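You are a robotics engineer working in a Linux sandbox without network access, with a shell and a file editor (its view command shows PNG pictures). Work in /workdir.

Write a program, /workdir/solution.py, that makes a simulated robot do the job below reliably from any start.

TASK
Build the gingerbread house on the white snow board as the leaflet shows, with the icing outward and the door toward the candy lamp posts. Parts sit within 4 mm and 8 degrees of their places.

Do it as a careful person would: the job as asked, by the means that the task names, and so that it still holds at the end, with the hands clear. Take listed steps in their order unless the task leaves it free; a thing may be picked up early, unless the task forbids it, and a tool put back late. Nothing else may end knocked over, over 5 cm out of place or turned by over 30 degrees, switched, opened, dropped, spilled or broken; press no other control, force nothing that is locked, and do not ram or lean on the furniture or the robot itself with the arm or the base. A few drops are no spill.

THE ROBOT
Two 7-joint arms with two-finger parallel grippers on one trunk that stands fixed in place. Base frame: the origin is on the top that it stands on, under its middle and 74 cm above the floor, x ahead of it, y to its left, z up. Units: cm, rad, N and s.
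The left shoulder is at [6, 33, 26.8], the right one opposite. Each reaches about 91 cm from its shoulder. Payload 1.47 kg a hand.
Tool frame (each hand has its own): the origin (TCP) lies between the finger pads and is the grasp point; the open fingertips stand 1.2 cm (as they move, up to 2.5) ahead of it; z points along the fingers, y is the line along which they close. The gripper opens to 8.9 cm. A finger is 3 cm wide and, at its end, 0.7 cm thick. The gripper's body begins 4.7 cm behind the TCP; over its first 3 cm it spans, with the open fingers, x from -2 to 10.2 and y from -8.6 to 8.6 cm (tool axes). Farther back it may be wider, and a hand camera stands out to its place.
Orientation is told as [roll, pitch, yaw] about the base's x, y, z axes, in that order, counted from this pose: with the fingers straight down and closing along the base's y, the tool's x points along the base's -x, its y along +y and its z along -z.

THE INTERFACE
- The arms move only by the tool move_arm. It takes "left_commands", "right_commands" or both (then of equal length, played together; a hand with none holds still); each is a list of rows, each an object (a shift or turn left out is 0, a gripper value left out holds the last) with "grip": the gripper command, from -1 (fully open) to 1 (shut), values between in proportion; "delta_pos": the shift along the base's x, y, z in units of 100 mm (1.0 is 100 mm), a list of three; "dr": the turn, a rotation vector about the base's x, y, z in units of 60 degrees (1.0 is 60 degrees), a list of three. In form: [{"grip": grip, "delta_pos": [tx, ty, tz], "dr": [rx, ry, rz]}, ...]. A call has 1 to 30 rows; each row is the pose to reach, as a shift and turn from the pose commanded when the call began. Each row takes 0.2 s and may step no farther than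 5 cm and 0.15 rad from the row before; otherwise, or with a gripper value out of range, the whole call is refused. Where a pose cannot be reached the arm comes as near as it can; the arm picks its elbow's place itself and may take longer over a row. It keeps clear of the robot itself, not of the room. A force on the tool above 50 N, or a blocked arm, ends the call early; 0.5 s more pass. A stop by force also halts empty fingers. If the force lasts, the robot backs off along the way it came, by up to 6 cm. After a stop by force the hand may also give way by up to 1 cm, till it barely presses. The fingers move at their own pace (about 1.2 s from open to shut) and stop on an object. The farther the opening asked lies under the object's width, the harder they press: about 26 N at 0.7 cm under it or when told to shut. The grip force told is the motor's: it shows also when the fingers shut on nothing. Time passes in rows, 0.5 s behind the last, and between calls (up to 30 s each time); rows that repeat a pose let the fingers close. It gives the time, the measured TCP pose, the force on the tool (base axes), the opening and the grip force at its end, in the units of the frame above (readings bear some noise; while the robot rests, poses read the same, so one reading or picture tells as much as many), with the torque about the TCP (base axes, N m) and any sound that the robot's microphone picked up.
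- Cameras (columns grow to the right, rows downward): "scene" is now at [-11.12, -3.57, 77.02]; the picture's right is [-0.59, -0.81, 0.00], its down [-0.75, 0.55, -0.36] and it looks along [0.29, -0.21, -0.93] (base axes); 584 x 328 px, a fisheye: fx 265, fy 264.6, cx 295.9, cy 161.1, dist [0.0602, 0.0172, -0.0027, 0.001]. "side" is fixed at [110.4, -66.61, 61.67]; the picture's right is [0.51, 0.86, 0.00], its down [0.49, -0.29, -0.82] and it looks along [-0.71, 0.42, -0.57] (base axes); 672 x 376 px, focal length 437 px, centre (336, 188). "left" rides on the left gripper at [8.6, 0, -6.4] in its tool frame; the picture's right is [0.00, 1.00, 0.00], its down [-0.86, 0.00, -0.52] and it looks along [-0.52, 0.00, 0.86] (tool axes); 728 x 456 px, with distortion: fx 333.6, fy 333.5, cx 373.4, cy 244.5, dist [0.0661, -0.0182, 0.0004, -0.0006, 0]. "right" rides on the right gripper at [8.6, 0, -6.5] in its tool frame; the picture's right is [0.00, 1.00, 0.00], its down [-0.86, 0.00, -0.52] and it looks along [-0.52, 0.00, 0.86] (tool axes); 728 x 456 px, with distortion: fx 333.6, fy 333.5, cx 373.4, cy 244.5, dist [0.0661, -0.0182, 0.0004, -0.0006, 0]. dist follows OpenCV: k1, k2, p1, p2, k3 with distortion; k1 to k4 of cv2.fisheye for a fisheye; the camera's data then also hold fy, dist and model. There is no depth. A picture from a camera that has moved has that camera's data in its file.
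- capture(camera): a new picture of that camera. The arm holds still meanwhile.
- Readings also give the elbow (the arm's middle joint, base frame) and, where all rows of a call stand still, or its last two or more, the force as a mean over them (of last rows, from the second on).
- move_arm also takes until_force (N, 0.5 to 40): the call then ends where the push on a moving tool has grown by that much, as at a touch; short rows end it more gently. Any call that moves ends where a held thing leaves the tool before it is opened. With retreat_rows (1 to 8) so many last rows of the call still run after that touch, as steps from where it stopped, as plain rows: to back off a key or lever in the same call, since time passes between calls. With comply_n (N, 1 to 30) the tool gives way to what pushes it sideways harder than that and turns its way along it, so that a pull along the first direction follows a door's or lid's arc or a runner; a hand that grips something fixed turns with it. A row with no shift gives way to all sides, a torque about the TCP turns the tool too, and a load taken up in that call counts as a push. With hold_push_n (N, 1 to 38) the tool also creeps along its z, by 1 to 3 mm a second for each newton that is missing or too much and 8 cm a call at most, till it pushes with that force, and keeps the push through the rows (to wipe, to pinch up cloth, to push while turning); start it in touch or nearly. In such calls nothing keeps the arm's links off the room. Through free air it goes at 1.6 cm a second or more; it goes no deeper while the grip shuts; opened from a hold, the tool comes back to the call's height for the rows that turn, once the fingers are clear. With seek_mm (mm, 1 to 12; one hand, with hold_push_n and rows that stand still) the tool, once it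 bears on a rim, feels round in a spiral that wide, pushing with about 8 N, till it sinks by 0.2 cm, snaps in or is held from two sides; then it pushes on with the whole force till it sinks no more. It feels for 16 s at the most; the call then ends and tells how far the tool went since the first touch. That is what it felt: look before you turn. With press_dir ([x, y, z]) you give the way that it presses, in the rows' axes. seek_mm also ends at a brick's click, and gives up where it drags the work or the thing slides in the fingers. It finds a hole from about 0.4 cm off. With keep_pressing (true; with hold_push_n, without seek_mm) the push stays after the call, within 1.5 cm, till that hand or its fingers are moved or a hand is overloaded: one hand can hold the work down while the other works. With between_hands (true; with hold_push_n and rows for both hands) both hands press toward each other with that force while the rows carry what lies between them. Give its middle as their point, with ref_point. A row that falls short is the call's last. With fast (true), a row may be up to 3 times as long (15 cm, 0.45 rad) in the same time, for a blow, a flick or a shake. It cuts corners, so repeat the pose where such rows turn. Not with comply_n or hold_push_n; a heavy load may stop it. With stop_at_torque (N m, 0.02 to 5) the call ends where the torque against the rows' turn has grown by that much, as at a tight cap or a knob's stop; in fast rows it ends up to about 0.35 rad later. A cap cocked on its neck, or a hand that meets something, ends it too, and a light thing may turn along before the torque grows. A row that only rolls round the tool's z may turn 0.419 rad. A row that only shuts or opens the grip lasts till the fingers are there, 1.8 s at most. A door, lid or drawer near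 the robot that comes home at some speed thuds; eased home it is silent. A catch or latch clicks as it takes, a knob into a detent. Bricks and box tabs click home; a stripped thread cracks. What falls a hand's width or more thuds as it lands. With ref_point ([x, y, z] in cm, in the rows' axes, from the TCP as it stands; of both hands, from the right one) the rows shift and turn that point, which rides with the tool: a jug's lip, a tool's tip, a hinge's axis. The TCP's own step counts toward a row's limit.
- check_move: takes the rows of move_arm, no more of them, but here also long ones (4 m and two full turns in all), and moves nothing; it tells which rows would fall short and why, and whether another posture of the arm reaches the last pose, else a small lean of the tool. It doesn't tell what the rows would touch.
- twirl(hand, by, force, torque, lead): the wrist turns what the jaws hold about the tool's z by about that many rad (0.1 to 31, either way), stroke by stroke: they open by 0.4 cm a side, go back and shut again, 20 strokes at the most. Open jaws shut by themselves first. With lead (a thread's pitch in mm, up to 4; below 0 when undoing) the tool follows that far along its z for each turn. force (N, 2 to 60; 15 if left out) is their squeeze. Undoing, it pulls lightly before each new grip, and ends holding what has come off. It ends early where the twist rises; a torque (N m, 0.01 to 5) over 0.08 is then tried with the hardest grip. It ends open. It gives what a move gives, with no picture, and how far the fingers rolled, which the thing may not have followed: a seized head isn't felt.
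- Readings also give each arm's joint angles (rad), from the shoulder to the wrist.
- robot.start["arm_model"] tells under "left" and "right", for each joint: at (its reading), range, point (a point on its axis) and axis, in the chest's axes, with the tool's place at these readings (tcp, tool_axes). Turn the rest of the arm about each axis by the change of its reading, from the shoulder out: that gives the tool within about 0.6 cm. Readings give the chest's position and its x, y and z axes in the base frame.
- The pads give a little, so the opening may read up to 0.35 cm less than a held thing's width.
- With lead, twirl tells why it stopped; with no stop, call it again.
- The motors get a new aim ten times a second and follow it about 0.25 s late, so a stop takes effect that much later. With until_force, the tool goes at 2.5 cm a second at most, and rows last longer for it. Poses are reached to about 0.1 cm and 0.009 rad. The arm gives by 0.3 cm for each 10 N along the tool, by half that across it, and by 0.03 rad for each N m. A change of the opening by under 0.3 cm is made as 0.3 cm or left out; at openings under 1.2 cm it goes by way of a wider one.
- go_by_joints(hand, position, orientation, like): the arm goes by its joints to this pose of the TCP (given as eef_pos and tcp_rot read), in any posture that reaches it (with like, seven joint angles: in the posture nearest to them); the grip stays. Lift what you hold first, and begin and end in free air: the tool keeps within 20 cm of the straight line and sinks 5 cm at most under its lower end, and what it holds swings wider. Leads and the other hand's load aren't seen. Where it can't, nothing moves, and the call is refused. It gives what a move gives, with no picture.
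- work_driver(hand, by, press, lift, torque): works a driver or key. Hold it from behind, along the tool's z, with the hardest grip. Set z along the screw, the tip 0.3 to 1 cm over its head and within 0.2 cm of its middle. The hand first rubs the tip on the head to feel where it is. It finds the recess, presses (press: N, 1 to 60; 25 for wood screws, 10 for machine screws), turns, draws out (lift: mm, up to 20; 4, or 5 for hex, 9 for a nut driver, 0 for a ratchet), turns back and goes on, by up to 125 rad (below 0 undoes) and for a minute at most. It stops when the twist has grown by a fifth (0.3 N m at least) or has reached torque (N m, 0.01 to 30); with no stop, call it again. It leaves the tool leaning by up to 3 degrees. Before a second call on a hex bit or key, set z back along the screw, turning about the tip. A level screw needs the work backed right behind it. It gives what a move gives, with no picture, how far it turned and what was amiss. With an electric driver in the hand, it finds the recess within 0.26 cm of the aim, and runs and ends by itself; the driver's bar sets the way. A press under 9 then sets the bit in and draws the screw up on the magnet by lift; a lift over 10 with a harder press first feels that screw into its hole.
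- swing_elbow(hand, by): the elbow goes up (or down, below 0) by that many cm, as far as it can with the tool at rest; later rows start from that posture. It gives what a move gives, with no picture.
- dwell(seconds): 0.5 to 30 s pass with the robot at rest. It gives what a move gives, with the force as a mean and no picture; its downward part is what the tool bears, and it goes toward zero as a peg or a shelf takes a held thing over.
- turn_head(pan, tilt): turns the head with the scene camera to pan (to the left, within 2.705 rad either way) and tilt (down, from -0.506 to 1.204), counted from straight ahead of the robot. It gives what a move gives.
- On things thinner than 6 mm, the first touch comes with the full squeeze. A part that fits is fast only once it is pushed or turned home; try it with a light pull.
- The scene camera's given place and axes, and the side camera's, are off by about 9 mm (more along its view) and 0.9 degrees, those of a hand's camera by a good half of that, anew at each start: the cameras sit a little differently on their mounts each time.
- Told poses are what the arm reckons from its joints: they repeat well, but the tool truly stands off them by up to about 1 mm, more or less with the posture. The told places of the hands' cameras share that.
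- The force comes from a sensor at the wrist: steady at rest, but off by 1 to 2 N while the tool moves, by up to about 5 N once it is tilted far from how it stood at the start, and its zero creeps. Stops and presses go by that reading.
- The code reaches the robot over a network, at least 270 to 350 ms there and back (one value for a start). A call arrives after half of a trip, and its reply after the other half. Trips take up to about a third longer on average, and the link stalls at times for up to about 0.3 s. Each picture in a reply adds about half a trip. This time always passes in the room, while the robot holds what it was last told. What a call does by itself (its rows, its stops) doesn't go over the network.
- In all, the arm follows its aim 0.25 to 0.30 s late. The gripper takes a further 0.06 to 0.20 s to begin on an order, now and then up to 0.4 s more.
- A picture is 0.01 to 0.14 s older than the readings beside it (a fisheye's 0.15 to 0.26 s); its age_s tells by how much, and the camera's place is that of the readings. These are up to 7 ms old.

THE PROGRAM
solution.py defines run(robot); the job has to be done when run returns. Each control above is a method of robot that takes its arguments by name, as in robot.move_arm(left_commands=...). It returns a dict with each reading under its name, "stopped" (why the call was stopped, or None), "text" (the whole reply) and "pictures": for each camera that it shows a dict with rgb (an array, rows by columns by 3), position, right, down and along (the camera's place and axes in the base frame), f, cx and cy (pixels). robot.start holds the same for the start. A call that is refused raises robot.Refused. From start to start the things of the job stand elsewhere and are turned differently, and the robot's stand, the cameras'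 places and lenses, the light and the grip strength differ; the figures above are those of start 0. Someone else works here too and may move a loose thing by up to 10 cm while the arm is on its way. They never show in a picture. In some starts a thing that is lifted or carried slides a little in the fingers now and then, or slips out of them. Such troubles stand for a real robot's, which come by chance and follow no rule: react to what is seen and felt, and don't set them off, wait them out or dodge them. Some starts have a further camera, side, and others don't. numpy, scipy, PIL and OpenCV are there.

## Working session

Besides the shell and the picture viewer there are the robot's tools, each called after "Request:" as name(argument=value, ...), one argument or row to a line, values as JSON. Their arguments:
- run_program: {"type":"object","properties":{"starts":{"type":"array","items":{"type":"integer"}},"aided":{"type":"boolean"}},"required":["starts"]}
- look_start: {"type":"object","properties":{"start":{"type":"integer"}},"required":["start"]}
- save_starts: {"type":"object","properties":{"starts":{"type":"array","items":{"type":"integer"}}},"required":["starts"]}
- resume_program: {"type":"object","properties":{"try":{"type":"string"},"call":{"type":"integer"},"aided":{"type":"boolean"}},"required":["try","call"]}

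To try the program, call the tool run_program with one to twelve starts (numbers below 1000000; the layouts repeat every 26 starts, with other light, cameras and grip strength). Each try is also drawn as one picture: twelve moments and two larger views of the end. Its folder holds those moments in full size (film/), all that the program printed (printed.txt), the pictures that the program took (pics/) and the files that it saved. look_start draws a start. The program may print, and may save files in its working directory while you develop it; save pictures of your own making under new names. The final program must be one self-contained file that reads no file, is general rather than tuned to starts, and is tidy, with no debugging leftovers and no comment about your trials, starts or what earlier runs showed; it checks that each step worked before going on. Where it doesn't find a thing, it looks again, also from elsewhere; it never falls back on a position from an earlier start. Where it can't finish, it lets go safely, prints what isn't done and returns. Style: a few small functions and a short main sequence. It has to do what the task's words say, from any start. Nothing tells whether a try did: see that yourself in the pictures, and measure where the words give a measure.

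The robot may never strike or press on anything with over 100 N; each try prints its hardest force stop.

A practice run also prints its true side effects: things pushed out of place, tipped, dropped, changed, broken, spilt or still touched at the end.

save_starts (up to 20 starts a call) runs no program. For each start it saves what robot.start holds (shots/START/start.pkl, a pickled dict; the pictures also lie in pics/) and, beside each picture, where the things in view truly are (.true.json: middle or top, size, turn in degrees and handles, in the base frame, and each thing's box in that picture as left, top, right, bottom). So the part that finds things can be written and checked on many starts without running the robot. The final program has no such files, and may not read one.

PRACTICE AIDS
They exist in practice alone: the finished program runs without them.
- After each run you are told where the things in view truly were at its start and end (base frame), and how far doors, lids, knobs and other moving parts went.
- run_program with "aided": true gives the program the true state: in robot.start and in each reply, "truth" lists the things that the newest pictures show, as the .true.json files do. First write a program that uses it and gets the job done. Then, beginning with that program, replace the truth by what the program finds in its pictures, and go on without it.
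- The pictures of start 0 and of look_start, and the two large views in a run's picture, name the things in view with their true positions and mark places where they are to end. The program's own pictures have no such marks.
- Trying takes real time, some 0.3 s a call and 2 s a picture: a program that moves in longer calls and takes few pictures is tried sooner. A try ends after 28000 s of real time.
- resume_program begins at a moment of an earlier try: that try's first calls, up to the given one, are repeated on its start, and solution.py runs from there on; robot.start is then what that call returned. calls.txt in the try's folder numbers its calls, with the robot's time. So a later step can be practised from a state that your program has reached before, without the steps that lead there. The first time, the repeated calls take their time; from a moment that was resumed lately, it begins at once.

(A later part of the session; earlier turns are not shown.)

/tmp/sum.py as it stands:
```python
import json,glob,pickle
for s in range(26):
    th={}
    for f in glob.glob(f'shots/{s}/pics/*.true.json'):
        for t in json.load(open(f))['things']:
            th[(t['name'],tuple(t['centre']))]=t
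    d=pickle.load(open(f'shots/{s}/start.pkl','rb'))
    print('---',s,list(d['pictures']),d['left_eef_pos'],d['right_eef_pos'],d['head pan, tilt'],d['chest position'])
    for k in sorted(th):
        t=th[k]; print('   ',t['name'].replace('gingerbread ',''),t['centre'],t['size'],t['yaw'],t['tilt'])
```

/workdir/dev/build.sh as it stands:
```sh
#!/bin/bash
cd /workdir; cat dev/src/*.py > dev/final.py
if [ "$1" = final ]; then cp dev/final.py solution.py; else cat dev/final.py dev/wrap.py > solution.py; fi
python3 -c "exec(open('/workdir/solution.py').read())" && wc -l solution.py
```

Request:
run_program(
  starts=[439,462,470,476,436,498],
  aided=true,
)

```text
start 439: the program ran to its end; ended at 1112 s after 456 calls; force stops 0; side effects: none; picture: runs/028_start439/film.png
truly, at the start (base frame, cm): white snow board middle [47.8, -19.2, 1.2], turned -16.0 degrees; gingerbread window gable middle [23.5, -6.8, 6.5], turned 0.0 degrees; gingerbread door gable middle [23.5, -12.4, 6.5], turned 0.0 degrees; gingerbread side wall middle [23.5, -18.0, 4.2], turned 0.0 degrees; gingerbread side wall middle [23.5, -23.6, 4.2], turned 0.0 degrees; gingerbread roof middle [75.8, -9.9, 2.3], turned 85.0 degrees; gingerbread roof middle [74.8, -21.5, 2.3], turned 85.0 degrees; peppermint ridge stick middle [73.9, -30.4, 2.3], turned 85.0 degrees; candy lamp post middle [11.0, -24.2, 2.8], turned -53.0 degrees; candy lamp post middle [29.3, -26.8, 3.8], turned -14.0 degrees; iced fir cookie middle [23.5, -29.2, 4.4], turned 0.0 degrees; gingerbread leaflet middle [46.9, 10.6, 13.3], turned 1.0 degrees; gingerbread rack middle [23.5, -18.0, 1.2], turned 0.0 degrees
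truly, at the end (base frame, cm): white snow board middle [47.6, -19.1, 1.2], turned -16.0 degrees; gingerbread window gable middle [49.8, -11.6, 6.7], turned 164.0 degrees; gingerbread door gable middle [46.7, -22.0, 6.7], turned -16.0 degrees; gingerbread side wall middle [53.3, -18.2, 4.4], turned 74.0 degrees; gingerbread side wall middle [43.4, -15.4, 4.4], turned -106.0 degrees; gingerbread roof middle [52.2, -18.0, 10.7], turned -16.0 degrees; gingerbread roof middle [44.3, -15.7, 10.7], turned 164.0 degrees; peppermint ridge stick middle [48.3, -16.7, 13.1], turned 164.0 degrees; candy lamp post middle [42.7, -25.8, 4.0], turned 156.0 degrees; candy lamp post middle [48.0, -27.4, 4.0], turned 67.0 degrees; iced fir cookie middle [53.2, -28.3, 4.6], turned -16.0 degrees; gingerbread rack middle [23.5, -18.1, 1.2], turned 0.0 degrees; gingerbread leaflet middle [46.9, 10.6, 13.3], turned 1.0 degrees; roof board middle [75.0, -19.3, 1.1], turned -5.0 degrees
left roof: test drop
ridge stick: test drop
right lamp post: test drop
The house is built.

start 462: the program ran to its end; ended at 1062 s after 428 calls; force stops 0; side effects: none; picture: runs/028_start462/film.png
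truly, at the start (base frame, cm): white snow board middle [49.4, -20.7, 1.2], turned 3.0 degrees; gingerbread window gable middle [23.5, -6.8, 6.5], turned 0.0 degrees; gingerbread door gable middle [23.5, -12.4, 6.5], turned 0.0 degrees; gingerbread side wall middle [23.5, -18.0, 4.2], turned 0.0 degrees; gingerbread side wall middle [23.5, -23.6, 4.2], turned 0.0 degrees; gingerbread roof middle [74.7, -8.9, 2.3], turned 91.0 degrees; gingerbread roof middle [75.0, -20.5, 2.3], turned 91.0 degrees; peppermint ridge stick middle [75.2, -29.5, 2.3], turned 91.0 degrees; candy lamp post middle [15.7, -17.9, 3.8], turned -73.0 degrees; candy lamp post middle [33.4, -21.4, 2.8], turned 175.0 degrees; iced fir cookie middle [23.5, -29.2, 4.4], turned 0.0 degrees; gingerbread leaflet middle [45.0, 10.1, 13.3], turned 5.0 degrees; gingerbread rack middle [23.5, -18.0, 1.2], turned 0.0 degrees; roof board middle [74.9, -18.3, 1.1], turned 1.0 degrees
truly, at the end (base frame, cm): white snow board middle [49.3, -20.8, 1.2], turned 3.0 degrees; gingerbread window gable middle [48.9, -12.8, 6.7], turned -177.0 degrees; gingerbread door gable middle [49.4, -23.8, 6.7], turned 3.0 degrees; gingerbread side wall middle [54.3, -18.1, 4.4], turned 92.0 degrees; gingerbread side wall middle [44.0, -18.5, 4.4], turned -87.0 degrees; gingerbread roof middle [53.3, -18.1, 10.7], turned 3.0 degrees; gingerbread roof middle [45.0, -18.5, 10.7], turned -177.0 degrees; peppermint ridge stick middle [49.2, -18.3, 13.1], turned 3.0 degrees; candy lamp post middle [46.8, -28.7, 4.0], turned 118.0 degrees; candy lamp post middle [52.4, -28.5, 4.0], turned -115.0 degrees; iced fir cookie middle [57.6, -27.6, 4.6], turned 3.0 degrees; gingerbread rack middle [23.5, -18.0, 1.2], turned 0.0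 degrees; gingerbread leaflet middle [45.0, 10.1, 13.3], turned 5.0 degrees; roof board middle [74.9, -18.3, 1.1], turned 1.0 degrees
left roof: test drop
ridge stick: test drop
right lamp post: test drop
The house is built.

start 470: the program ran to its end; ended at 1077 s after 447 calls; force stops 0; side effects: none; picture: runs/028_start470/film.png
truly, at the start (base frame, cm): white snow board middle [48.5, -18.7, 1.2], turned -16.0 degrees; gingerbread window gable middle [24.4, -9.3, 6.5], turned -2.0 degrees; gingerbread door gable middle [24.2, -14.9, 6.5], turned -2.0 degrees; gingerbread side wall middle [24.1, -20.5, 4.2], turned -2.0 degrees; gingerbread side wall middle [23.9, -26.1, 4.2], turned -2.0 degrees; gingerbread roof middle [73.7, -9.5, 2.3], turned 89.0 degrees; gingerbread roof middle [73.5, -21.1, 2.3], turned 89.0 degrees; peppermint ridge stick middle [73.2, -30.1, 2.3], turned 89.0 degrees; candy lamp post middle [12.8, -20.9, 2.8], turned 74.0 degrees; candy lamp post middle [29.8, -29.4, 3.8], turned -179.0 degrees; iced fir cookie middle [23.7, -31.7, 4.4], turned -2.0 degrees; gingerbread leaflet middle [44.9, 9.8, 13.3], turned 1.0 degrees; gingerbread rack middle [24.1, -20.5, 1.2], turned -2.0 degrees
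truly, at the end (base frame, cm): white snow board middle [48.5, -18.7, 1.2], turned -16.0 degrees; gingerbread window gable middle [50.8, -11.1, 6.7], turned 164.0 degrees; gingerbread door gable middle [47.7, -21.6, 6.7], turned -16.0 degrees; gingerbread side wall middle [54.2, -17.7, 4.4], turned 74.0 degrees; gingerbread side wall middle [44.3, -15.0, 4.4], turned -106.0 degrees; gingerbread roof middle [53.2, -17.5, 10.7], turned -16.0 degrees; gingerbread roof middle [45.3, -15.1, 10.7], turned 164.0 degrees; peppermint ridge stick middle [49.3, -16.3, 13.1], turned 164.0 degrees; candy lamp post middle [43.7, -25.4, 4.0], turned -82.0 degrees; candy lamp post middle [49.1, -27.0, 4.0], turned -60.0 degrees; iced fir cookie middle [54.2, -27.8, 4.6], turned -15.0 degrees; gingerbread rack middle [24.1, -20.5, 1.2], turned -2.0 degrees; gingerbread leaflet middle [44.9, 9.8, 13.3], turned 1.0 degrees; roof board middle [73.5, -18.9, 1.1], turned -1.0 degrees
right roof: test drop
ridge stick: test drop
right lamp post: test drop
The house is built.

start 476: the program ran to its end; ended at 1216 s after 491 calls; force stops 0; side effects: none; picture: runs/028_start476/film.png
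truly, at the start (base frame, cm): white snow board middle [47.9, -19.1, 1.2], turned -13.0 degrees; gingerbread window gable middle [23.5, -6.8, 6.5], turned 0.0 degrees; gingerbread door gable middle [23.5, -12.4, 6.5], turned 0.0 degrees; gingerbread side wall middle [23.5, -18.0, 4.2], turned 0.0 degrees; gingerbread side wall middle [23.5, -23.6, 4.2], turned 0.0 degrees; gingerbread roof middle [75.0, -10.0, 2.3], turned 91.0 degrees; gingerbread roof middle [75.2, -21.6, 2.3], turned 91.0 degrees; peppermint ridge stick middle [75.4, -30.6, 2.3], turned 91.0 degrees; candy lamp post middle [17.6, -31.3, 3.8], turned -10.0 degrees; candy lamp post middle [29.5, -26.3, 3.8], turned -106.0 degrees; iced fir cookie middle [23.5, -29.2, 4.4], turned 0.0 degrees; gingerbread leaflet middle [47.6, 12.2, 13.3], turned 1.0 degrees; roof board middle [75.2, -19.4, 1.1], turned 1.0 degrees; gingerbread rack middle [23.5, -18.0, 1.2], turned 0.0 degrees
truly, at the end (base frame, cm): white snow board middle [47.8, -19.1, 1.2], turned -14.0 degrees; gingerbread window gable middle [49.7, -11.3, 6.7], turned 166.0 degrees; gingerbread door gable middle [47.2, -22.0, 6.7], turned -14.0 degrees; gingerbread side wall middle [53.5, -17.9, 4.4], turned 77.0 degrees; gingerbread side wall middle [43.5, -15.4, 4.4], turned -104.0 degrees; gingerbread roof middle [52.5, -17.6, 10.7], turned -14.0 degrees; gingerbread roof middle [44.4, -15.7, 10.7], turned 166.0 degrees; peppermint ridge stick middle [48.4, -16.7, 13.1], turned 167.0 degrees; candy lamp post middle [43.3, -26.0, 4.0], turned -122.0 degrees; candy lamp post middle [48.8, -27.3, 4.0], turned 111.0 degrees; iced fir cookie middle [54.0, -28.0, 4.6], turned -13.0 degrees; gingerbread rack middle [23.5, -18.0, 1.2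], turned 0.0 degrees; gingerbread leaflet middle [47.6, 12.2, 13.3], turned 1.0 degrees; roof board middle [75.2, -19.4, 1.1], turned 1.0 degrees
left roof: a part has moved
left roof: test drop
right roof: stopped in row 4 (right hand): the held thing left the tool; the commanded pose is now the measured one
ridge stick: test drop
right lamp post: test drop
The house is built.

start 436: the program ran to its end; ended at 983 s after 400 calls; force stops 0; side effects: none; picture: runs/028_start436/film.png
truly, at the start (base frame, cm): white snow board middle [49.4, -20.7, 1.2], turned 3.0 degrees; gingerbread window gable middle [23.5, -6.8, 6.5], turned 0.0 degrees; gingerbread door gable middle [23.5, -12.4, 6.5], turned 0.0 degrees; gingerbread side wall middle [23.5, -18.0, 4.2], turned 0.0 degrees; gingerbread side wall middle [23.5, -23.6, 4.2], turned 0.0 degrees; gingerbread roof middle [74.7, -8.9, 2.3], turned 91.0 degrees; gingerbread roof middle [75.0, -20.5, 2.3], turned 91.0 degrees; peppermint ridge stick middle [75.2, -29.5, 2.3], turned 91.0 degrees; candy lamp post middle [15.7, -17.9, 3.8], turned -73.0 degrees; candy lamp post middle [33.4, -21.4, 2.8], turned 175.0 degrees; iced fir cookie middle [23.5, -29.2, 4.4], turned 0.0 degrees; gingerbread leaflet middle [45.0, 10.1, 13.3], turned 5.0 degrees; gingerbread rack middle [23.5, -18.0, 1.2], turned 0.0 degrees
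truly, at the end (base frame, cm): white snow board middle [49.4, -20.7, 1.2], turned 3.0 degrees; gingerbread window gable middle [49.0, -12.7, 6.7], turned -177.0 degrees; gingerbread door gable middle [49.6, -23.7, 6.7], turned 3.0 degrees; gingerbread side wall middle [54.5, -17.9, 4.4], turned 93.0 degrees; gingerbread side wall middle [44.2, -18.4, 4.4], turned -87.0 degrees; gingerbread roof middle [53.4, -18.0, 10.7], turned 3.0 degrees; gingerbread roof middle [45.2, -18.4, 10.7], turned -177.0 degrees; peppermint ridge stick middle [49.3, -18.1, 13.1], turned 3.0 degrees; candy lamp post middle [47.1, -28.6, 4.0], turned 155.0 degrees; candy lamp post middle [52.7, -28.3, 4.0], turned -131.0 degrees; iced fir cookie middle [57.9, -27.4, 4.6], turned 3.0 degrees; gingerbread rack middle [23.5, -18.0, 1.2], turned 0.0 degrees; gingerbread leaflet middle [45.0, 10.1, 13.3], turned 5.0 degrees; roof board middle [74.9, -18.3, 1.1], turned 1.0 degrees
left roof: test drop
ridge stick: test drop
right lamp post: test drop
The house is built.

start 498: the program ran to its end; ended at 1352 s after 529 calls; force stops 0; side effects: none; picture: runs/028_start498/film.png
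truly, at the start (base frame, cm): white snow board middle [49.1, -23.0, 1.2], turned 3.0 degrees; gingerbread window gable middle [23.5, -6.8, 6.5], turned 0.0 degrees; gingerbread door gable middle [23.5, -12.4, 6.5], turned 0.0 degrees; gingerbread side wall middle [23.5, -18.0, 4.2], turned 0.0 degrees; gingerbread side wall middle [23.5, -23.6, 4.2], turned 0.0 degrees; gingerbread roof middle [72.5, -8.6, 2.3], turned 90.0 degrees; gingerbread roof middle [72.5, -20.2, 2.3], turned 90.0 degrees; peppermint ridge stick middle [72.5, -29.2, 2.3], turned 90.0 degrees; candy lamp post middle [12.7, -12.9, 2.8], turned 167.0 degrees; candy lamp post middle [34.0, -18.8, 2.8], turned -48.0 degrees; iced fir cookie middle [23.5, -29.2, 4.4], turned 0.0 degrees; gingerbread leaflet middle [39.7, 10.0, 13.3], turned 0.0 degrees; gingerbread rack middle [23.5, -18.0, 1.2], turned 0.0 degrees
truly, at the end (base frame, cm): white snow board middle [48.8, -23.0, 1.2], turned 2.0 degrees; gingerbread window gable middle [48.5, -15.0, 6.7], turned -178.0 degrees; gingerbread door gable middle [48.9, -26.0, 6.7], turned 3.0 degrees; gingerbread side wall middle [53.8, -20.2, 4.4], turned 93.0 degrees; gingerbread side wall middle [43.6, -20.9, 4.4], turned -88.0 degrees; gingerbread roof middle [52.8, -20.2, 10.7], turned 2.0 degrees; gingerbread roof middle [44.6, -20.6, 10.7], turned -178.0 degrees; peppermint ridge stick middle [62.7, -26.1, 0.6], turned 173.0 degrees; candy lamp post middle [12.7, -12.9, 2.8], turned 167.0 degrees; candy lamp post middle [34.0, -18.8, 2.8], turned -48.0 degrees; iced fir cookie middle [23.5, -29.2, 4.4], turned 0.0 degrees; gingerbread rack middle [23.5, -18.0, 1.2], turned 0.0 degrees; gingerbread leaflet middle [39.7, 10.0, 13.3], turned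 0.0 degrees; roof board middle [72.5, -18.0, 1.1], turned 0.0 degrees
right roof: test drop
ridge stick: test drop
ridge stick: no part for it is within reach
ridge stick: no part for it is within reach
ridge stick: no part for it is within reach
ridge stick: no part for it is within reach
ridge stick: no part for it is within reach
ridge stick: no part for it is within reach
ridge stick: no part for it is within reach
Not done: ridge stick, right lamp post, left lamp post, fir
```

```bash
cd /workdir/dev; ./build.sh; cat sum.py; python3 sum.py 028
```

```text
1200 solution.py
# summary of runs: python3 sum.py 021
import glob,sys,re
for d in sorted(glob.glob(f'/workdir/runs/{sys.argv[1]}_start*'),key=lambda d:int(d.split('start')[1])):
    try: L=open(d+'/out.txt').read().split('\n')
    except Exception: print(d,'no log'); continue
    print('==',d.split('/')[-1],[l for l in L if l.startswith('[')][-1].split(']')[0]+']')
    s=''
    for l in L:
        n=l.split(' ')[0][1:]; b=l.split('] ',1)[-1]
        if b.startswith('PLAN none'): s+=' NOPLAN:'+b.split()[2]
        elif b.startswith('PLAN'): s+=f' |{n} '+b.split()[1]
        elif b.startswith('LOWER'): s+=' +' if 'True' in b else ' -'
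        elif b.startswith('INSPECT'): s+=' %s'%max(eval(b[8:]) or [0])
        elif b.startswith(('PRINT','REFUSED')): s+=f' <{n} {b[6:70]}>'
        elif 'Error' in l: s+=' '+l
    print(s); print([l for l in L if 'INSPECT' in l][-1:] )
== 028_start436 [400 983s]
 |23 window + 0.19 |60 door + 0.23 |93 side + 0.25 |125 side + 0.37 |156 roof <165 TESTDROP roof (45 -19 26)> <167 left roof: test drop> |187 roof + 0.3 |216 stick <224 TESTDROP stick (68 -27 21)> <226 ridge stick: test drop> |247 stick + 0.3 |274 lamp <283 TESTDROP lamp (39 -24 24)> <285 right lamp post: test drop> |306 lamp + 0.31 |337 lamp + 0.29 |369 fir + 0.29 <400 The house is built.>
['[399 981s] INSPECT [0.19, 0.28, 0.0, 0.0, 0.11, 0.29, 0.26, 0.21, 0.21, 0.1]']
== 028_start439 [456 1112s]
 |23 window + 0.17 |59 door + 0.18 |93 side + 0.26 |124 side + 0.25 |156 roof <165 TESTDROP roof (42 -15 19)> <167 left roof: test drop> |187 roof + 0.34 |217 stick <225 TESTDROP stick (48 -17 21)> <227 ridge stick: test drop> |248 lamp <257 TESTDROP lamp (35 -27 19)> <259 right lamp post: test drop> NOPLAN:lamp NOPLAN:lamp |279 fallen |314 fallen |349 lamp + 0.34 |379 lamp + 0.42 |411 fir - - + 0.33 <456 The house is built.>
['[455 1110s] INSPECT [0.14, 0.12, 0.0, 0.0, 0.3, 0.25, 0.15, 0.33, 0.25, 0.14]']
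== 028_start462 [428 1062s]
 |23 window + 0.17 |59 door + 0.14 |91 side + 0.18 |123 side + 0.26 |153 roof <162 TESTDROP roof (43 -19 26)> <164 left roof: test drop> |185 roof + 0.19 |214 stick <222 TESTDROP stick (58 -22 21)> <224 ridge stick: test drop> |245 stick + 0.6 |272 lamp <281 TESTDROP lamp (42 -25 24)> <283 right lamp post: test drop> |303 fallen |338 lamp + 0.62 |369 lamp + 0.31 |401 fir + 0.68 <428 The house is built.>
['[427 1060s] INSPECT [0.18, 0.15, 0.0, 0.0, 0.17, 0.15, 0.68, 0.17, 0.33, 0.12]']
== 028_start470 [447 1077s]
 |23 window + 0.2 |57 door + 0.22 |89 side + 0.19 |121 side + 0.28 |152 roof + 0.32 |179 roof <189 TESTDROP roof (55 -18 18)> <191 right roof: test drop> |211 roof + 0.27 |238 stick <246 TESTDROP stick (73 -30 21)> <248 ridge stick: test drop> |268 stick + 0.32 |294 lamp <303 TESTDROP lamp (42 -28 19)> <305 right lamp post: test drop> |325 fallen |360 lamp + 0.4 |389 lamp + 0.47 |421 fir + 0.44 <447 The house is built.>
['[446 1075s] INSPECT [0.16, 0.13, 0.0, 0.0, 0.23, 0.12, 0.09, 0.44, 0.25, 0.09]']
== 028_start476 [491 1216s]
 |23 window + 0.11 |59 door + 0.13 |90 side + 0.13 |121 side + 0.18 |152 roof <157 left roof: a part has moved> |178 roof <187 TESTDROP roof (45 -16 24)> <189 left roof: test drop> |225 roof + 0.16 |252 roof <261 right roof: stopped in row 4 (right hand): the held thing left t> |282 roof + 0.25 |311 stick <319 TESTDROP stick (63 -24 21)> <321 ridge stick: test drop> |342 stick + 0.28 |369 lamp <378 TESTDROP lamp (33 -26 19)> <380 right lamp post: test drop> |401 lamp + 0.3 |433 lamp + 0.23 |465 fir + 0.25 <491 The house is built.>
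['[490 1214s] INSPECT [0.21, 0.17, 0.0, 0.0, 0.2, 0.25, 0.2, 0.2, 0.15, 0.14]']
== 028_start498 [529 1352s]
 |23 window + 0.28 |59 door + 0.27 |93 side + 0.33 |126 side + 0.41 |158 roof + 0.24 |186 roof <196 TESTDROP roof (55 -20 20)> <198 right roof: test drop> |219 stick <227 TESTDROP stick (54 -22 21)> <229 ridge stick: test drop> NOPLAN:stick <249 ridge stick: no part for it is within reach> NOPLAN:stick <283 ridge stick: no part for it is within reach> NOPLAN:stick <332 ridge stick: no part for it is within reach> NOPLAN:stick <381 ridge stick: no part for it is within reach> NOPLAN:stick <430 ridge stick: no part for it is within reach> NOPLAN:stick <479 ridge stick: no part for it is within reach> NOPLAN:stick <528 ridge stick: no part for it is within reach> <529 Not done: ridge stick, right lamp post, left lamp post, fir>
['[184 426s] INSPECT [0.18, 0.21, 0.24, 0.0, 0.14]']
```

Request:
run_program(
  starts=[520,521,522,523,524,525,526,527,541,542,543,545],
  aided=true,
)

```text
start 520: the program ran to its end; ended at 1006 s after 423 calls; force stops 0; side effects: none; picture: runs/029_start520/film.png
truly, at the start (base frame, cm): white snow board middle [50.2, -19.8, 1.2], turned -14.0 degrees; gingerbread window gable middle [23.5, -6.8, 6.5], turned 0.0 degrees; gingerbread door gable middle [23.5, -12.4, 6.5], turned 0.0 degrees; gingerbread side wall middle [23.5, -18.0, 4.2], turned 0.0 degrees; gingerbread side wall middle [23.5, -23.6, 4.2], turned 0.0 degrees; gingerbread roof middle [75.9, -10.2, 2.3], turned 86.0 degrees; gingerbread roof middle [75.2, -21.7, 2.3], turned 86.0 degrees; peppermint ridge stick middle [74.6, -30.7, 2.3], turned 86.0 degrees; candy lamp post middle [22.4, -33.2, 2.8], turned -145.0 degrees;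 candy lamp post middle [34.7, -24.9, 1.1], turned 130.0 degrees; iced fir cookie middle [23.5, -29.2, 4.4], turned 0.0 degrees; gingerbread leaflet middle [50.8, 10.9, 13.3], turned 5.0 degrees; gingerbread rack middle [23.5, -18.0, 1.2], turned 0.0 degrees
truly, at the end (base frame, cm): white snow board middle [50.3, -19.8, 1.2], turned -14.0 degrees; gingerbread window gable middle [52.2, -12.1, 6.7], turned 166.0 degrees; gingerbread door gable middle [49.5, -22.7, 6.7], turned -14.0 degrees; gingerbread side wall middle [55.8, -18.5, 4.4], turned 76.0 degrees; gingerbread side wall middle [45.9, -16.1, 4.4], turned -104.0 degrees; gingerbread roof middle [54.9, -18.3, 10.7], turned -14.0 degrees; gingerbread roof middle [46.9, -16.3, 10.7], turned 166.0 degrees; peppermint ridge stick middle [50.9, -17.4, 13.1], turned -14.0 degrees; candy lamp post middle [45.6, -26.7, 4.0], turned 123.0 degrees; candy lamp post middle [51.0, -28.0, 4.0], turned -83.0 degrees; iced fir cookie middle [56.3, -28.7, 4.6], turned -14.0 degrees; gingerbread rack middle [23.5, -18.0, 1.2], turned 0.0 degrees; gingerbread leaflet middle [50.8, 10.9, 13.3], turned 5.0 degrees; roof board middle [75.3, -19.5, 1.1], turned -4.0 degrees
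right lamp post: stopped in row 3 (right hand): the held thing left the tool; the commanded pose is now the measured one
The house is built.

start 521: the program ran to its end; ended at 745 s after 328 calls; force stops 0; side effects: none; picture: runs/029_start521/film.png
truly, at the start (base frame, cm): white snow board middle [50.2, -21.2, 1.2], turned -2.0 degrees; gingerbread window gable middle [23.5, -6.8, 6.5], turned 0.0 degrees; gingerbread door gable middle [23.5, -12.4, 6.5], turned 0.0 degrees; gingerbread side wall middle [23.5, -18.0, 4.2], turned 0.0 degrees; gingerbread side wall middle [23.5, -23.6, 4.2], turned 0.0 degrees; gingerbread roof middle [72.5, -8.6, 2.3], turned 90.0 degrees; gingerbread roof middle [72.5, -20.2, 2.3], turned 90.0 degrees; peppermint ridge stick middle [72.5, -29.2, 2.3], turned 90.0 degrees; candy lamp post middle [11.4, -24.1, 2.8], turned 49.0 degrees; candy lamp post middle [29.6, -26.6, 3.8], turned 14.0 degrees; iced fir cookie middle [23.5, -29.2, 4.4], turned 0.0 degrees; gingerbread leaflet middle [42.4, 11.7, 13.3], turned 2.0 degrees; gingerbread rack middle [23.5, -18.0, 1.2], turned 0.0 degrees; roof board middle [72.5, -18.0, 1.1], turned 0.0 degrees
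truly, at the end (base frame, cm): white snow board middle [50.2, -21.2, 1.2], turned -2.0 degrees; gingerbread window gable middle [50.5, -13.2, 6.7], turned 178.0 degrees; gingerbread door gable middle [50.1, -24.2, 6.7], turned -2.0 degrees; gingerbread side wall middle [55.4, -18.8, 4.4], turned 88.0 degrees; gingerbread side wall middle [45.2, -18.5, 4.4], turned -92.0 degrees; gingerbread roof middle [54.5, -18.8, 10.7], turned -2.0 degrees; gingerbread roof middle [46.2, -18.5, 10.7], turned 178.0 degrees; peppermint ridge stick middle [50.3, -18.7, 13.1], turned 178.0 degrees; candy lamp post middle [47.1, -28.9, 4.0], turned -77.0 degrees; candy lamp post middle [52.7, -29.1, 4.0], turned -83.0 degrees; iced fir cookie middle [57.9, -28.7, 4.6], turned -2.0 degrees; gingerbread rack middle [23.5, -18.0, 1.2], turned 0.0 degrees; gingerbread leaflet middle [42.4, 11.7, 13.3], turned 2.0 degrees; roof board middle [72.5, -18.0, 1.1], turned 0.0 degrees
The house is built.

start 522: the program ran to its end; ended at 770 s after 323 calls; force stops 0; side effects: none; picture: runs/029_start522/film.png
truly, at the start (base frame, cm): white snow board middle [48.5, -18.7, 1.2], turned -16.0 degrees; gingerbread window gable middle [24.4, -9.3, 6.5], turned -2.0 degrees; gingerbread door gable middle [24.2, -14.9, 6.5], turned -2.0 degrees; gingerbread side wall middle [24.1, -20.5, 4.2], turned -2.0 degrees; gingerbread side wall middle [23.9, -26.1, 4.2], turned -2.0 degrees; gingerbread roof middle [73.7, -9.5, 2.3], turned 89.0 degrees; gingerbread roof middle [73.5, -21.1, 2.3], turned 89.0 degrees; peppermint ridge stick middle [73.2, -30.1, 2.3], turned 89.0 degrees; candy lamp post middle [12.8, -20.9, 2.8], turned 74.0 degrees; candy lamp post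 middle [29.8, -29.4, 3.8], turned -179.0 degrees; iced fir cookie middle [23.7, -31.7, 4.4], turned -2.0 degrees; gingerbread leaflet middle [44.9, 9.8, 13.3], turned 1.0 degrees; gingerbread rack middle [24.1, -20.5, 1.2], turned -2.0 degrees
truly, at the end (base frame, cm): white snow board middle [48.4, -18.7, 1.2], turned -17.0 degrees; gingerbread window gable middle [50.7, -11.0, 6.7], turned 164.0 degrees; gingerbread door gable middle [47.6, -21.6, 6.7], turned -16.0 degrees; gingerbread side wall middle [54.1, -17.6, 4.4], turned 73.0 degrees; gingerbread side wall middle [44.2, -14.9, 4.4], turned -107.0 degrees; gingerbread roof middle [53.2, -17.4, 10.7], turned -16.0 degrees; gingerbread roof middle [45.2, -15.1, 10.7], turned 164.0 degrees; peppermint ridge stick middle [49.2, -16.2, 13.1], turned 164.0 degrees; candy lamp post middle [43.5, -25.4, 4.0], turned -92.0 degrees; candy lamp post middle [48.9, -27.0, 4.0], turned 81.0 degrees; iced fir cookie middle [54.1, -27.9, 4.6], turned -17.0 degrees; gingerbread rack middle [24.1, -20.5, 1.2], turned -2.0 degrees; gingerbread leaflet middle [44.9, 9.8, 13.3], turned 1.0 degrees; roof board middle [73.5, -18.9, 1.1], turned -1.0 degrees
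The house is built.

start 523: the program ran to its end; ended at 824 s after 351 calls; force stops 0; side effects: none; picture: runs/029_start523/film.png
truly, at the start (base frame, cm): white snow board middle [49.0, -19.9, 1.2], turned 3.0 degrees; gingerbread window gable middle [23.5, -6.8, 6.5], turned 0.0 degrees; gingerbread door gable middle [23.5, -12.4, 6.5], turned 0.0 degrees; gingerbread side wall middle [23.5, -18.0, 4.2], turned 0.0 degrees; gingerbread side wall middle [23.5, -23.6, 4.2], turned 0.0 degrees; gingerbread roof middle [75.9, -9.0, 2.3], turned 88.0 degrees; gingerbread roof middle [75.6, -20.6, 2.3], turned 88.0 degrees; peppermint ridge stick middle [75.3, -29.6, 2.3], turned 88.0 degrees; candy lamp post middle [11.7, -11.9, 2.8], turned -170.0 degrees; candy lamp post middle [33.7, -29.2, 2.8], turned 74.0 degrees; iced fir cookie middle [23.5, -29.2, 4.4], turned 0.0 degrees; gingerbread leaflet middle [36.5, 11.1, 13.3], turned -12.0 degrees; gingerbread rack middle [23.5, -18.0, 1.2], turned 0.0 degrees
truly, at the end (base frame, cm): white snow board middle [48.8, -19.9, 1.2], turned 3.0 degrees; gingerbread window gable middle [48.4, -12.0, 6.7], turned -177.0 degrees; gingerbread door gable middle [49.0, -23.0, 6.7], turned 3.0 degrees; gingerbread side wall middle [53.8, -17.2, 4.4], turned 93.0 degrees; gingerbread side wall middle [43.6, -17.8, 4.4], turned -86.0 degrees; gingerbread roof middle [52.8, -17.3, 10.7], turned 3.0 degrees; gingerbread roof middle [44.6, -17.9, 10.7], turned -177.0 degrees; peppermint ridge stick middle [48.7, -17.4, 13.1], turned -177.0 degrees; candy lamp post middle [46.4, -27.9, 4.0], turned 34.0 degrees; candy lamp post middle [52.0, -27.5, 4.0], turned -17.0 degrees; iced fir cookie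 middle [57.2, -26.7, 4.6], turned 4.0 degrees; gingerbread rack middle [23.5, -18.0, 1.2], turned 0.0 degrees; gingerbread leaflet middle [36.5, 11.1, 13.3], turned -12.0 degrees; roof board middle [75.6, -18.4, 1.1], turned -2.0 degrees
left roof: a part has moved
The house is built.

start 524: the program ran to its end; ended at 822 s after 351 calls; force stops 0; side effects: none; picture: runs/029_start524/film.png
truly, at the start (base frame, cm): white snow board middle [49.1, -23.0, 1.2], turned 3.0 degrees; gingerbread window gable middle [23.5, -6.8, 6.5], turned 0.0 degrees; gingerbread door gable middle [23.5, -12.4, 6.5], turned 0.0 degrees; gingerbread side wall middle [23.5, -18.0, 4.2], turned 0.0 degrees; gingerbread side wall middle [23.5, -23.6, 4.2], turned 0.0 degrees; gingerbread roof middle [72.5, -8.6, 2.3], turned 90.0 degrees; gingerbread roof middle [72.5, -20.2, 2.3], turned 90.0 degrees; peppermint ridge stick middle [72.5, -29.2, 2.3], turned 90.0 degrees; candy lamp post middle [12.7, -12.9, 2.8], turned 167.0 degrees; candy lamp post middle [34.0, -18.8, 2.8], turned -48.0 degrees; iced fir cookie middle [23.5, -29.2, 4.4], turned 0.0 degrees; gingerbread leaflet middle [39.7, 10.0, 13.3], turned 0.0 degrees; gingerbread rack middle [23.5, -18.0, 1.2], turned 0.0 degrees; roof board middle [72.5, -18.0, 1.1], turned 0.0 degrees
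truly, at the end (base frame, cm): white snow board middle [48.9, -23.0, 1.2], turned 3.0 degrees; gingerbread window gable middle [48.6, -15.1, 6.7], turned -177.0 degrees; gingerbread door gable middle [49.0, -25.9, 6.7], turned 3.0 degrees; gingerbread side wall middle [54.0, -20.2, 4.4], turned 93.0 degrees; gingerbread side wall middle [43.7, -20.9, 4.4], turned -87.0 degrees; gingerbread roof middle [52.9, -20.3, 10.7], turned 2.0 degrees; gingerbread roof middle [44.7, -20.7, 10.7], turned -177.0 degrees; peppermint ridge stick middle [48.8, -20.5, 13.1], turned -177.0 degrees; candy lamp post middle [46.5, -30.9, 4.0], turned 0.0 degrees; candy lamp post middle [52.1, -30.6, 4.0], turned -151.0 degrees; iced fir cookie middle [57.3, -29.8, 4.6], turned 3.0 degrees; gingerbread rack middle [23.5, -18.0, 1.2], turned 0.0 degrees; gingerbread leaflet middle [39.7, 10.0, 13.3], turned 0.0 degrees; roof board middle [72.5, -18.0, 1.1], turned 0.0 degrees
left roof: a part has moved
The house is built.

start 525: the program ran to its end; ended at 871 s after 364 calls; force stops 0; side effects: none; picture: runs/029_start525/film.png
truly, at the start (base frame, cm): white snow board middle [48.5, -18.0, 1.2], turned 9.0 degrees; gingerbread window gable middle [23.5, -6.8, 6.5], turned 0.0 degrees; gingerbread door gable middle [23.5, -12.4, 6.5], turned 0.0 degrees; gingerbread side wall middle [23.5, -18.0, 4.2], turned 0.0 degrees; gingerbread side wall middle [23.5, -23.6, 4.2], turned 0.0 degrees; gingerbread roof middle [72.5, -8.6, 2.3], turned 90.0 degrees; gingerbread roof middle [72.5, -20.2, 2.3], turned 90.0 degrees; peppermint ridge stick middle [72.5, -29.2, 2.3], turned 90.0 degrees; candy lamp post middle [10.4, -14.8, 2.8], turned 92.0 degrees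; candy lamp post middle [34.8, -27.3, 0.7], turned 66.0 degrees; iced fir cookie middle [23.5, -29.2, 4.4], turned 0.0 degrees; gingerbread leaflet middle [48.9, 10.1, 13.3], turned -1.0 degrees; gingerbread rack middle [23.5, -18.0, 1.2], turned 0.0 degrees
truly, at the end (base frame, cm): white snow board middle [48.4, -18.1, 1.2], turned 9.0 degrees; gingerbread window gable middle [47.1, -10.2, 6.7], turned -171.0 degrees; gingerbread door gable middle [48.9, -21.1, 6.7], turned 9.0 degrees; gingerbread side wall middle [53.1, -14.8, 4.4], turned 99.0 degrees; gingerbread side wall middle [42.9, -16.5, 4.4], turned -81.0 degrees; gingerbread roof middle [52.1, -15.1, 10.7], turned 9.0 degrees; gingerbread roof middle [43.9, -16.3, 10.7], turned -171.0 degrees; peppermint ridge stick middle [48.0, -15.6, 13.1], turned -171.0 degrees; candy lamp post middle [46.8, -26.3, 4.0], turned -74.0 degrees; candy lamp post middle [52.4, -25.4, 4.0], turned 85.0 degrees; iced fir cookie middle [57.4, -23.9, 4.6], turned 10.0 degrees; gingerbread rack middle [23.5, -18.0, 1.2], turned 0.0 degrees; gingerbread leaflet middle [48.9, 10.1, 13.3], turned -1.0 degrees; roof board middle [72.5, -18.0, 1.1], turned 0.0 degrees
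The house is built.

start 526: the program ran to its end; ended at 801 s after 345 calls; force stops 0; side effects: none; picture: runs/029_start526/film.png
truly, at the start (base frame, cm): white snow board middle [48.9, -25.3, 1.2], turned -2.0 degrees; gingerbread window gable middle [23.5, -6.8, 6.5], turned 0.0 degrees; gingerbread door gable middle [23.5, -12.4, 6.5], turned 0.0 degrees; gingerbread side wall middle [23.5, -18.0, 4.2], turned 0.0 degrees; gingerbread side wall middle [23.5, -23.6, 4.2], turned 0.0 degrees; gingerbread roof middle [72.5, -8.6, 2.3], turned 90.0 degrees; gingerbread roof middle [72.5, -20.2, 2.3], turned 90.0 degrees; peppermint ridge stick middle [72.5, -29.2, 2.3], turned 90.0 degrees; candy lamp post middle [15.4, -17.1, 3.8], turned -86.0 degrees; candy lamp post middle [34.0, -24.0, 2.8], turned -142.0 degrees; iced fir cookie middle [23.5, -29.2, 4.4], turned 0.0 degrees; gingerbread leaflet middle [51.9, 11.0, 13.3], turned -2.0 degrees; roof board middle [72.5, -18.0, 1.1], turned 0.0 degrees; gingerbread rack middle [23.5, -18.0, 1.2], turned 0.0 degrees
truly, at the end (base frame, cm): white snow board middle [48.9, -25.2, 1.2], turned -3.0 degrees; gingerbread window gable middle [49.2, -17.3, 6.7], turned 177.0 degrees; gingerbread door gable middle [48.7, -28.2, 6.7], turned -2.0 degrees; gingerbread side wall middle [43.8, -22.4, 4.4], turned -93.0 degrees; gingerbread side wall middle [54.1, -22.9, 4.4], turned 88.0 degrees; gingerbread roof middle [53.1, -22.9, 10.7], turned -3.0 degrees; gingerbread roof middle [44.8, -22.6, 10.7], turned 177.0 degrees; peppermint ridge stick middle [49.0, -22.7, 13.1], turned 177.0 degrees; candy lamp post middle [45.7, -32.9, 4.0], turned 122.0 degrees; candy lamp post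 middle [51.3, -33.2, 4.0], turned 62.0 degrees; iced fir cookie middle [56.5, -32.8, 4.6], turned -3.0 degrees; gingerbread rack middle [23.5, -18.0, 1.2], turned 0.0 degrees; roof board middle [72.5, -18.0, 1.1], turned 0.0 degrees; gingerbread leaflet middle [51.9, 11.0, 13.3], turned -2.0 degrees
The house is built.

start 527: the program ran to its end; ended at 784 s after 331 calls; force stops 0; side effects: none; picture: runs/029_start527/film.png
truly, at the start (base frame, cm): white snow board middle [50.4, -18.7, 1.2], turned -2.0 degrees; gingerbread window gable middle [23.5, -6.8, 6.5], turned 0.0 degrees; gingerbread door gable middle [23.5, -12.4, 6.5], turned 0.0 degrees; gingerbread side wall middle [23.5, -18.0, 4.2], turned 0.0 degrees; gingerbread side wall middle [23.5, -23.6, 4.2], turned 0.0 degrees; gingerbread roof middle [72.5, -8.6, 2.3], turned 90.0 degrees; gingerbread roof middle [72.5, -20.2, 2.3], turned 90.0 degrees; peppermint ridge stick middle [72.5, -29.2, 2.3], turned 90.0 degrees; candy lamp post middle [20.5, -26.3, 3.8], turned -19.0 degrees; candy lamp post middle [32.7, -24.8, 2.8], turned -23.0 degrees; iced fir cookie middle [23.5, -29.2, 4.4], turned 0.0 degrees; gingerbread leaflet middle [38.7, 11.5, 13.3], turned 9.0 degrees; gingerbread rack middle [23.5, -18.0, 1.2], turned 0.0 degrees
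truly, at the end (base frame, cm): white snow board middle [50.4, -18.7, 1.2], turned -3.0 degrees; gingerbread window gable middle [50.9, -10.8, 6.7], turned 177.0 degrees; gingerbread door gable middle [50.3, -21.6, 6.7], turned -2.0 degrees; gingerbread side wall middle [55.7, -16.4, 4.4], turned 87.0 degrees; gingerbread side wall middle [45.5, -16.1, 4.4], turned -93.0 degrees; gingerbread roof middle [54.7, -16.3, 10.7], turned -3.0 degrees; gingerbread roof middle [46.5, -15.9, 10.7], turned 177.0 degrees; peppermint ridge stick middle [50.6, -16.3, 13.1], turned 177.0 degrees; candy lamp post middle [47.3, -26.3, 4.0], turned -76.0 degrees; candy lamp post middle [52.8, -26.6, 4.0], turned -159.0 degrees; iced fir cookie middle [58.1, -26.3, 4.6], turned -3.0 degrees; gingerbread rack middle [23.5, -18.0, 1.2], turned 0.0 degrees; gingerbread leaflet middle [38.7, 11.5, 13.3], turned 9.0 degrees; roof board middle [72.5, -18.0, 1.1], turned 0.0 degrees
The house is built.

start 541: the program ran to its end; ended at 758 s after 328 calls; force stops 0; side effects: none; picture: runs/029_start541/film.png
truly, at the start (base frame, cm): white snow board middle [48.7, -24.9, 1.2], turned 2.0 degrees; gingerbread window gable middle [23.8, -7.6, 6.5], turned 0.0 degrees; gingerbread door gable middle [23.8, -13.2, 6.5], turned 0.0 degrees; gingerbread side wall middle [23.8, -18.8, 4.2], turned 0.0 degrees; gingerbread side wall middle [23.8, -24.4, 4.2], turned 0.0 degrees; gingerbread roof middle [80.7, -4.7, 2.3], turned -152.0 degrees; gingerbread roof middle [72.5, -20.2, 2.3], turned 90.0 degrees; peppermint ridge stick middle [72.5, -29.2, 2.3], turned 90.0 degrees; candy lamp post middle [21.7, -33.1, 2.8], turned 126.0 degrees; candy lamp post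 middle [32.2, -19.0, 3.8], turned 72.0 degrees; iced fir cookie middle [23.8, -30.0, 4.4], turned 0.0 degrees; gingerbread leaflet middle [40.5, 11.1, 13.3], turned 0.0 degrees; gingerbread rack middle [23.8, -18.8, 1.2], turned 0.0 degrees; roof board middle [72.5, -18.0, 1.1], turned 0.0 degrees
truly, at the end (base frame, cm): white snow board middle [48.8, -24.8, 1.2], turned 2.0 degrees; gingerbread window gable middle [48.6, -16.8, 6.7], turned -178.0 degrees; gingerbread door gable middle [48.9, -27.8, 6.7], turned 2.0 degrees; gingerbread side wall middle [43.6, -22.5, 4.4], turned -89.0 degrees; gingerbread side wall middle [53.8, -22.1, 4.4], turned 92.0 degrees; gingerbread roof middle [52.9, -22.1, 10.7], turned -178.0 degrees; gingerbread roof middle [44.6, -22.4, 10.7], turned -178.0 degrees; peppermint ridge stick middle [48.7, -22.4, 13.1], turned -178.0 degrees; candy lamp post middle [46.2, -32.7, 4.0], turned 130.0 degrees; candy lamp post middle [51.8, -32.5, 4.0], turned -36.0 degrees; iced fir cookie middle [57.0, -31.8, 4.6], turned 2.0 degrees; gingerbread rack middle [23.8, -18.8, 1.2], turned 0.0 degrees; gingerbread leaflet middle [40.5, 11.1, 13.3], turned 0.0 degrees; roof board middle [72.5, -18.0, 1.1], turned 0.0 degrees
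The house is built.

start 542: the program ran to its end; ended at 768 s after 332 calls; force stops 0; side effects: none; picture: runs/029_start542/film.png
truly, at the start (base frame, cm): white snow board middle [46.9, -17.3, 1.2], turned -2.0 degrees; gingerbread window gable middle [24.6, -7.0, 6.5], turned 0.0 degrees; gingerbread door gable middle [24.6, -12.6, 6.5], turned 0.0 degrees; gingerbread side wall middle [24.6, -18.2, 4.2], turned 0.0 degrees; gingerbread side wall middle [24.6, -23.8, 4.2], turned 0.0 degrees; gingerbread roof middle [72.5, -8.6, 2.3], turned 90.0 degrees; gingerbread roof middle [72.5, -20.2, 2.3], turned 90.0 degrees; peppermint ridge stick middle [72.5, -29.2, 2.3], turned 90.0 degrees; candy lamp post middle [13.7, -18.1, 2.8], turned -96.0 degrees; candy lamp post middle [29.8, -27.3, 3.8], turned -36.0 degrees; iced fir cookie middle [24.6, -29.4, 4.4], turned 0.0 degrees; gingerbread leaflet middle [50.7, 12.1, 13.3], turned -3.0 degrees; gingerbread rack middle [24.6, -18.2, 1.2], turned 0.0 degrees; roof board middle [72.5, -18.0, 1.1], turned 0.0 degrees
truly, at the end (base frame, cm): white snow board middle [46.7, -17.3, 1.2], turned -2.0 degrees; gingerbread window gable middle [47.0, -9.4, 6.7], turned 178.0 degrees; gingerbread door gable middle [46.6, -20.2, 6.7], turned -1.0 degrees; gingerbread side wall middle [52.0, -15.0, 4.4], turned 88.0 degrees; gingerbread side wall middle [41.7, -14.8, 4.4], turned -92.0 degrees; gingerbread roof middle [50.9, -14.9, 10.7], turned -2.0 degrees; gingerbread roof middle [42.7, -14.6, 10.7], turned 178.0 degrees; peppermint ridge stick middle [46.8, -14.8, 13.1], turned 178.0 degrees; candy lamp post middle [43.6, -25.0, 4.0], turned 101.0 degrees; candy lamp post middle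 [49.2, -25.2, 4.0], turned -159.0 degrees; iced fir cookie middle [54.5, -24.8, 4.6], turned -2.0 degrees; gingerbread rack middle [24.6, -18.2, 1.2], turned 0.0 degrees; roof board middle [72.5, -18.0, 1.1], turned 0.0 degrees; gingerbread leaflet middle [50.7, 12.1, 13.3], turned -3.0 degrees
The house is built.

start 543: the program ran to its end; ended at 801 s after 328 calls; force stops 0; side effects: none; picture: runs/029_start543/film.png
truly, at the start (base frame, cm): white snow board middle [47.8, -19.2, 1.2], turned -16.0 degrees; gingerbread window gable middle [23.5, -6.8, 6.5], turned 0.0 degrees; gingerbread door gable middle [23.5, -12.4, 6.5], turned 0.0 degrees; gingerbread side wall middle [23.5, -18.0, 4.2], turned 0.0 degrees; gingerbread side wall middle [23.5, -23.6, 4.2], turned 0.0 degrees; gingerbread roof middle [75.8, -9.9, 2.3], turned 85.0 degrees; gingerbread roof middle [74.8, -21.5, 2.3], turned 85.0 degrees; peppermint ridge stick middle [73.9, -30.4, 2.3], turned 85.0 degrees; candy lamp post middle [11.0, -24.2, 2.8], turned -53.0 degrees; candy lamp post middle [29.3, -26.8, 3.8], turned -14.0 degrees; iced fir cookie middle [23.5, -29.2, 4.4], turned 0.0 degrees; gingerbread leaflet middle [46.9, 10.6, 13.3], turned 1.0 degrees; gingerbread rack middle [23.5, -18.0, 1.2], turned 0.0 degrees
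truly, at the end (base frame, cm): white snow board middle [47.8, -19.2, 1.2], turned -17.0 degrees; gingerbread window gable middle [50.1, -11.6, 6.7], turned 164.0 degrees; gingerbread door gable middle [47.0, -22.1, 6.7], turned -17.0 degrees; gingerbread side wall middle [53.5, -18.4, 4.4], turned 73.0 degrees; gingerbread side wall middle [43.6, -15.5, 4.4], turned -107.0 degrees; gingerbread roof middle [52.5, -18.1, 10.7], turned -17.0 degrees; gingerbread roof middle [44.6, -15.6, 10.7], turned 163.0 degrees; peppermint ridge stick middle [48.6, -16.9, 13.1], turned 163.0 degrees; candy lamp post middle [42.9, -25.9, 4.0], turned 152.0 degrees; candy lamp post middle [48.3, -27.5, 4.0], turned -151.0 degrees; iced fir cookie middle [53.4, -28.4, 4.6], turned -17.0 degrees; gingerbread rack middle [23.5, -18.0, 1.2], turned 0.0 degrees; gingerbread leaflet middle [46.9, 10.6, 13.3], turned 1.0 degrees; roof board middle [75.0, -19.3, 1.1], turned -5.0 degrees
The house is built.

start 545: the program ran to its end; ended at 836 s after 358 calls; force stops 0; side effects: none; picture: runs/029_start545/film.png
truly, at the start (base frame, cm): white snow board middle [48.3, -21.9, 1.2], turned 5.0 degrees; gingerbread window gable middle [23.5, -6.8, 6.5], turned 0.0 degrees; gingerbread door gable middle [23.5, -12.4, 6.5], turned 0.0 degrees; gingerbread side wall middle [23.5, -18.0, 4.2], turned 0.0 degrees; gingerbread side wall middle [23.5, -23.6, 4.2], turned 0.0 degrees; gingerbread roof middle [72.5, -8.6, 2.3], turned 90.0 degrees; gingerbread roof middle [72.5, -20.2, 2.3], turned 90.0 degrees; peppermint ridge stick middle [72.5, -29.2, 2.3], turned 90.0 degrees; candy lamp post middle [14.0, -15.5, 2.8], turned -122.0 degrees; candy lamp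 post middle [30.1, -29.8, 3.8], turned 0.0 degrees; iced fir cookie middle [23.5, -29.2, 4.4], turned 0.0 degrees; gingerbread leaflet middle [41.6, 11.8, 13.3], turned -8.0 degrees; gingerbread rack middle [23.5, -18.0, 1.2], turned 0.0 degrees; roof board middle [72.5, -18.0, 1.1], turned 0.0 degrees
truly, at the end (base frame, cm): white snow board middle [48.1, -21.9, 1.2], turned 4.0 degrees; gingerbread window gable middle [47.5, -13.9, 6.7], turned -176.0 degrees; gingerbread door gable middle [48.3, -24.8, 6.7], turned 5.0 degrees; gingerbread side wall middle [53.0, -19.0, 4.4], turned 94.0 degrees; gingerbread side wall middle [42.7, -19.8, 4.4], turned -86.0 degrees; gingerbread roof middle [52.0, -19.1, 10.7], turned 4.0 degrees; gingerbread roof middle [43.8, -19.7, 10.7], turned -176.0 degrees; peppermint ridge stick middle [47.9, -19.4, 13.1], turned -176.0 degrees; candy lamp post middle [45.8, -29.8, 4.0], turned 81.0 degrees; candy lamp post middle [51.4, -29.5, 4.0], turned -85.0 degrees; iced fir cookie middle [56.6, -28.4, 4.6], turned 4.0 degrees; gingerbread rack middle [23.5, -18.0, 1.2], turned 0.0 degrees; gingerbread leaflet middle [41.6, 11.8, 13.3], turned -8.0 degrees; roof board middle [72.5, -18.0, 1.1], turned 0.0 degrees
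left roof: a part has moved
The house is built.
```

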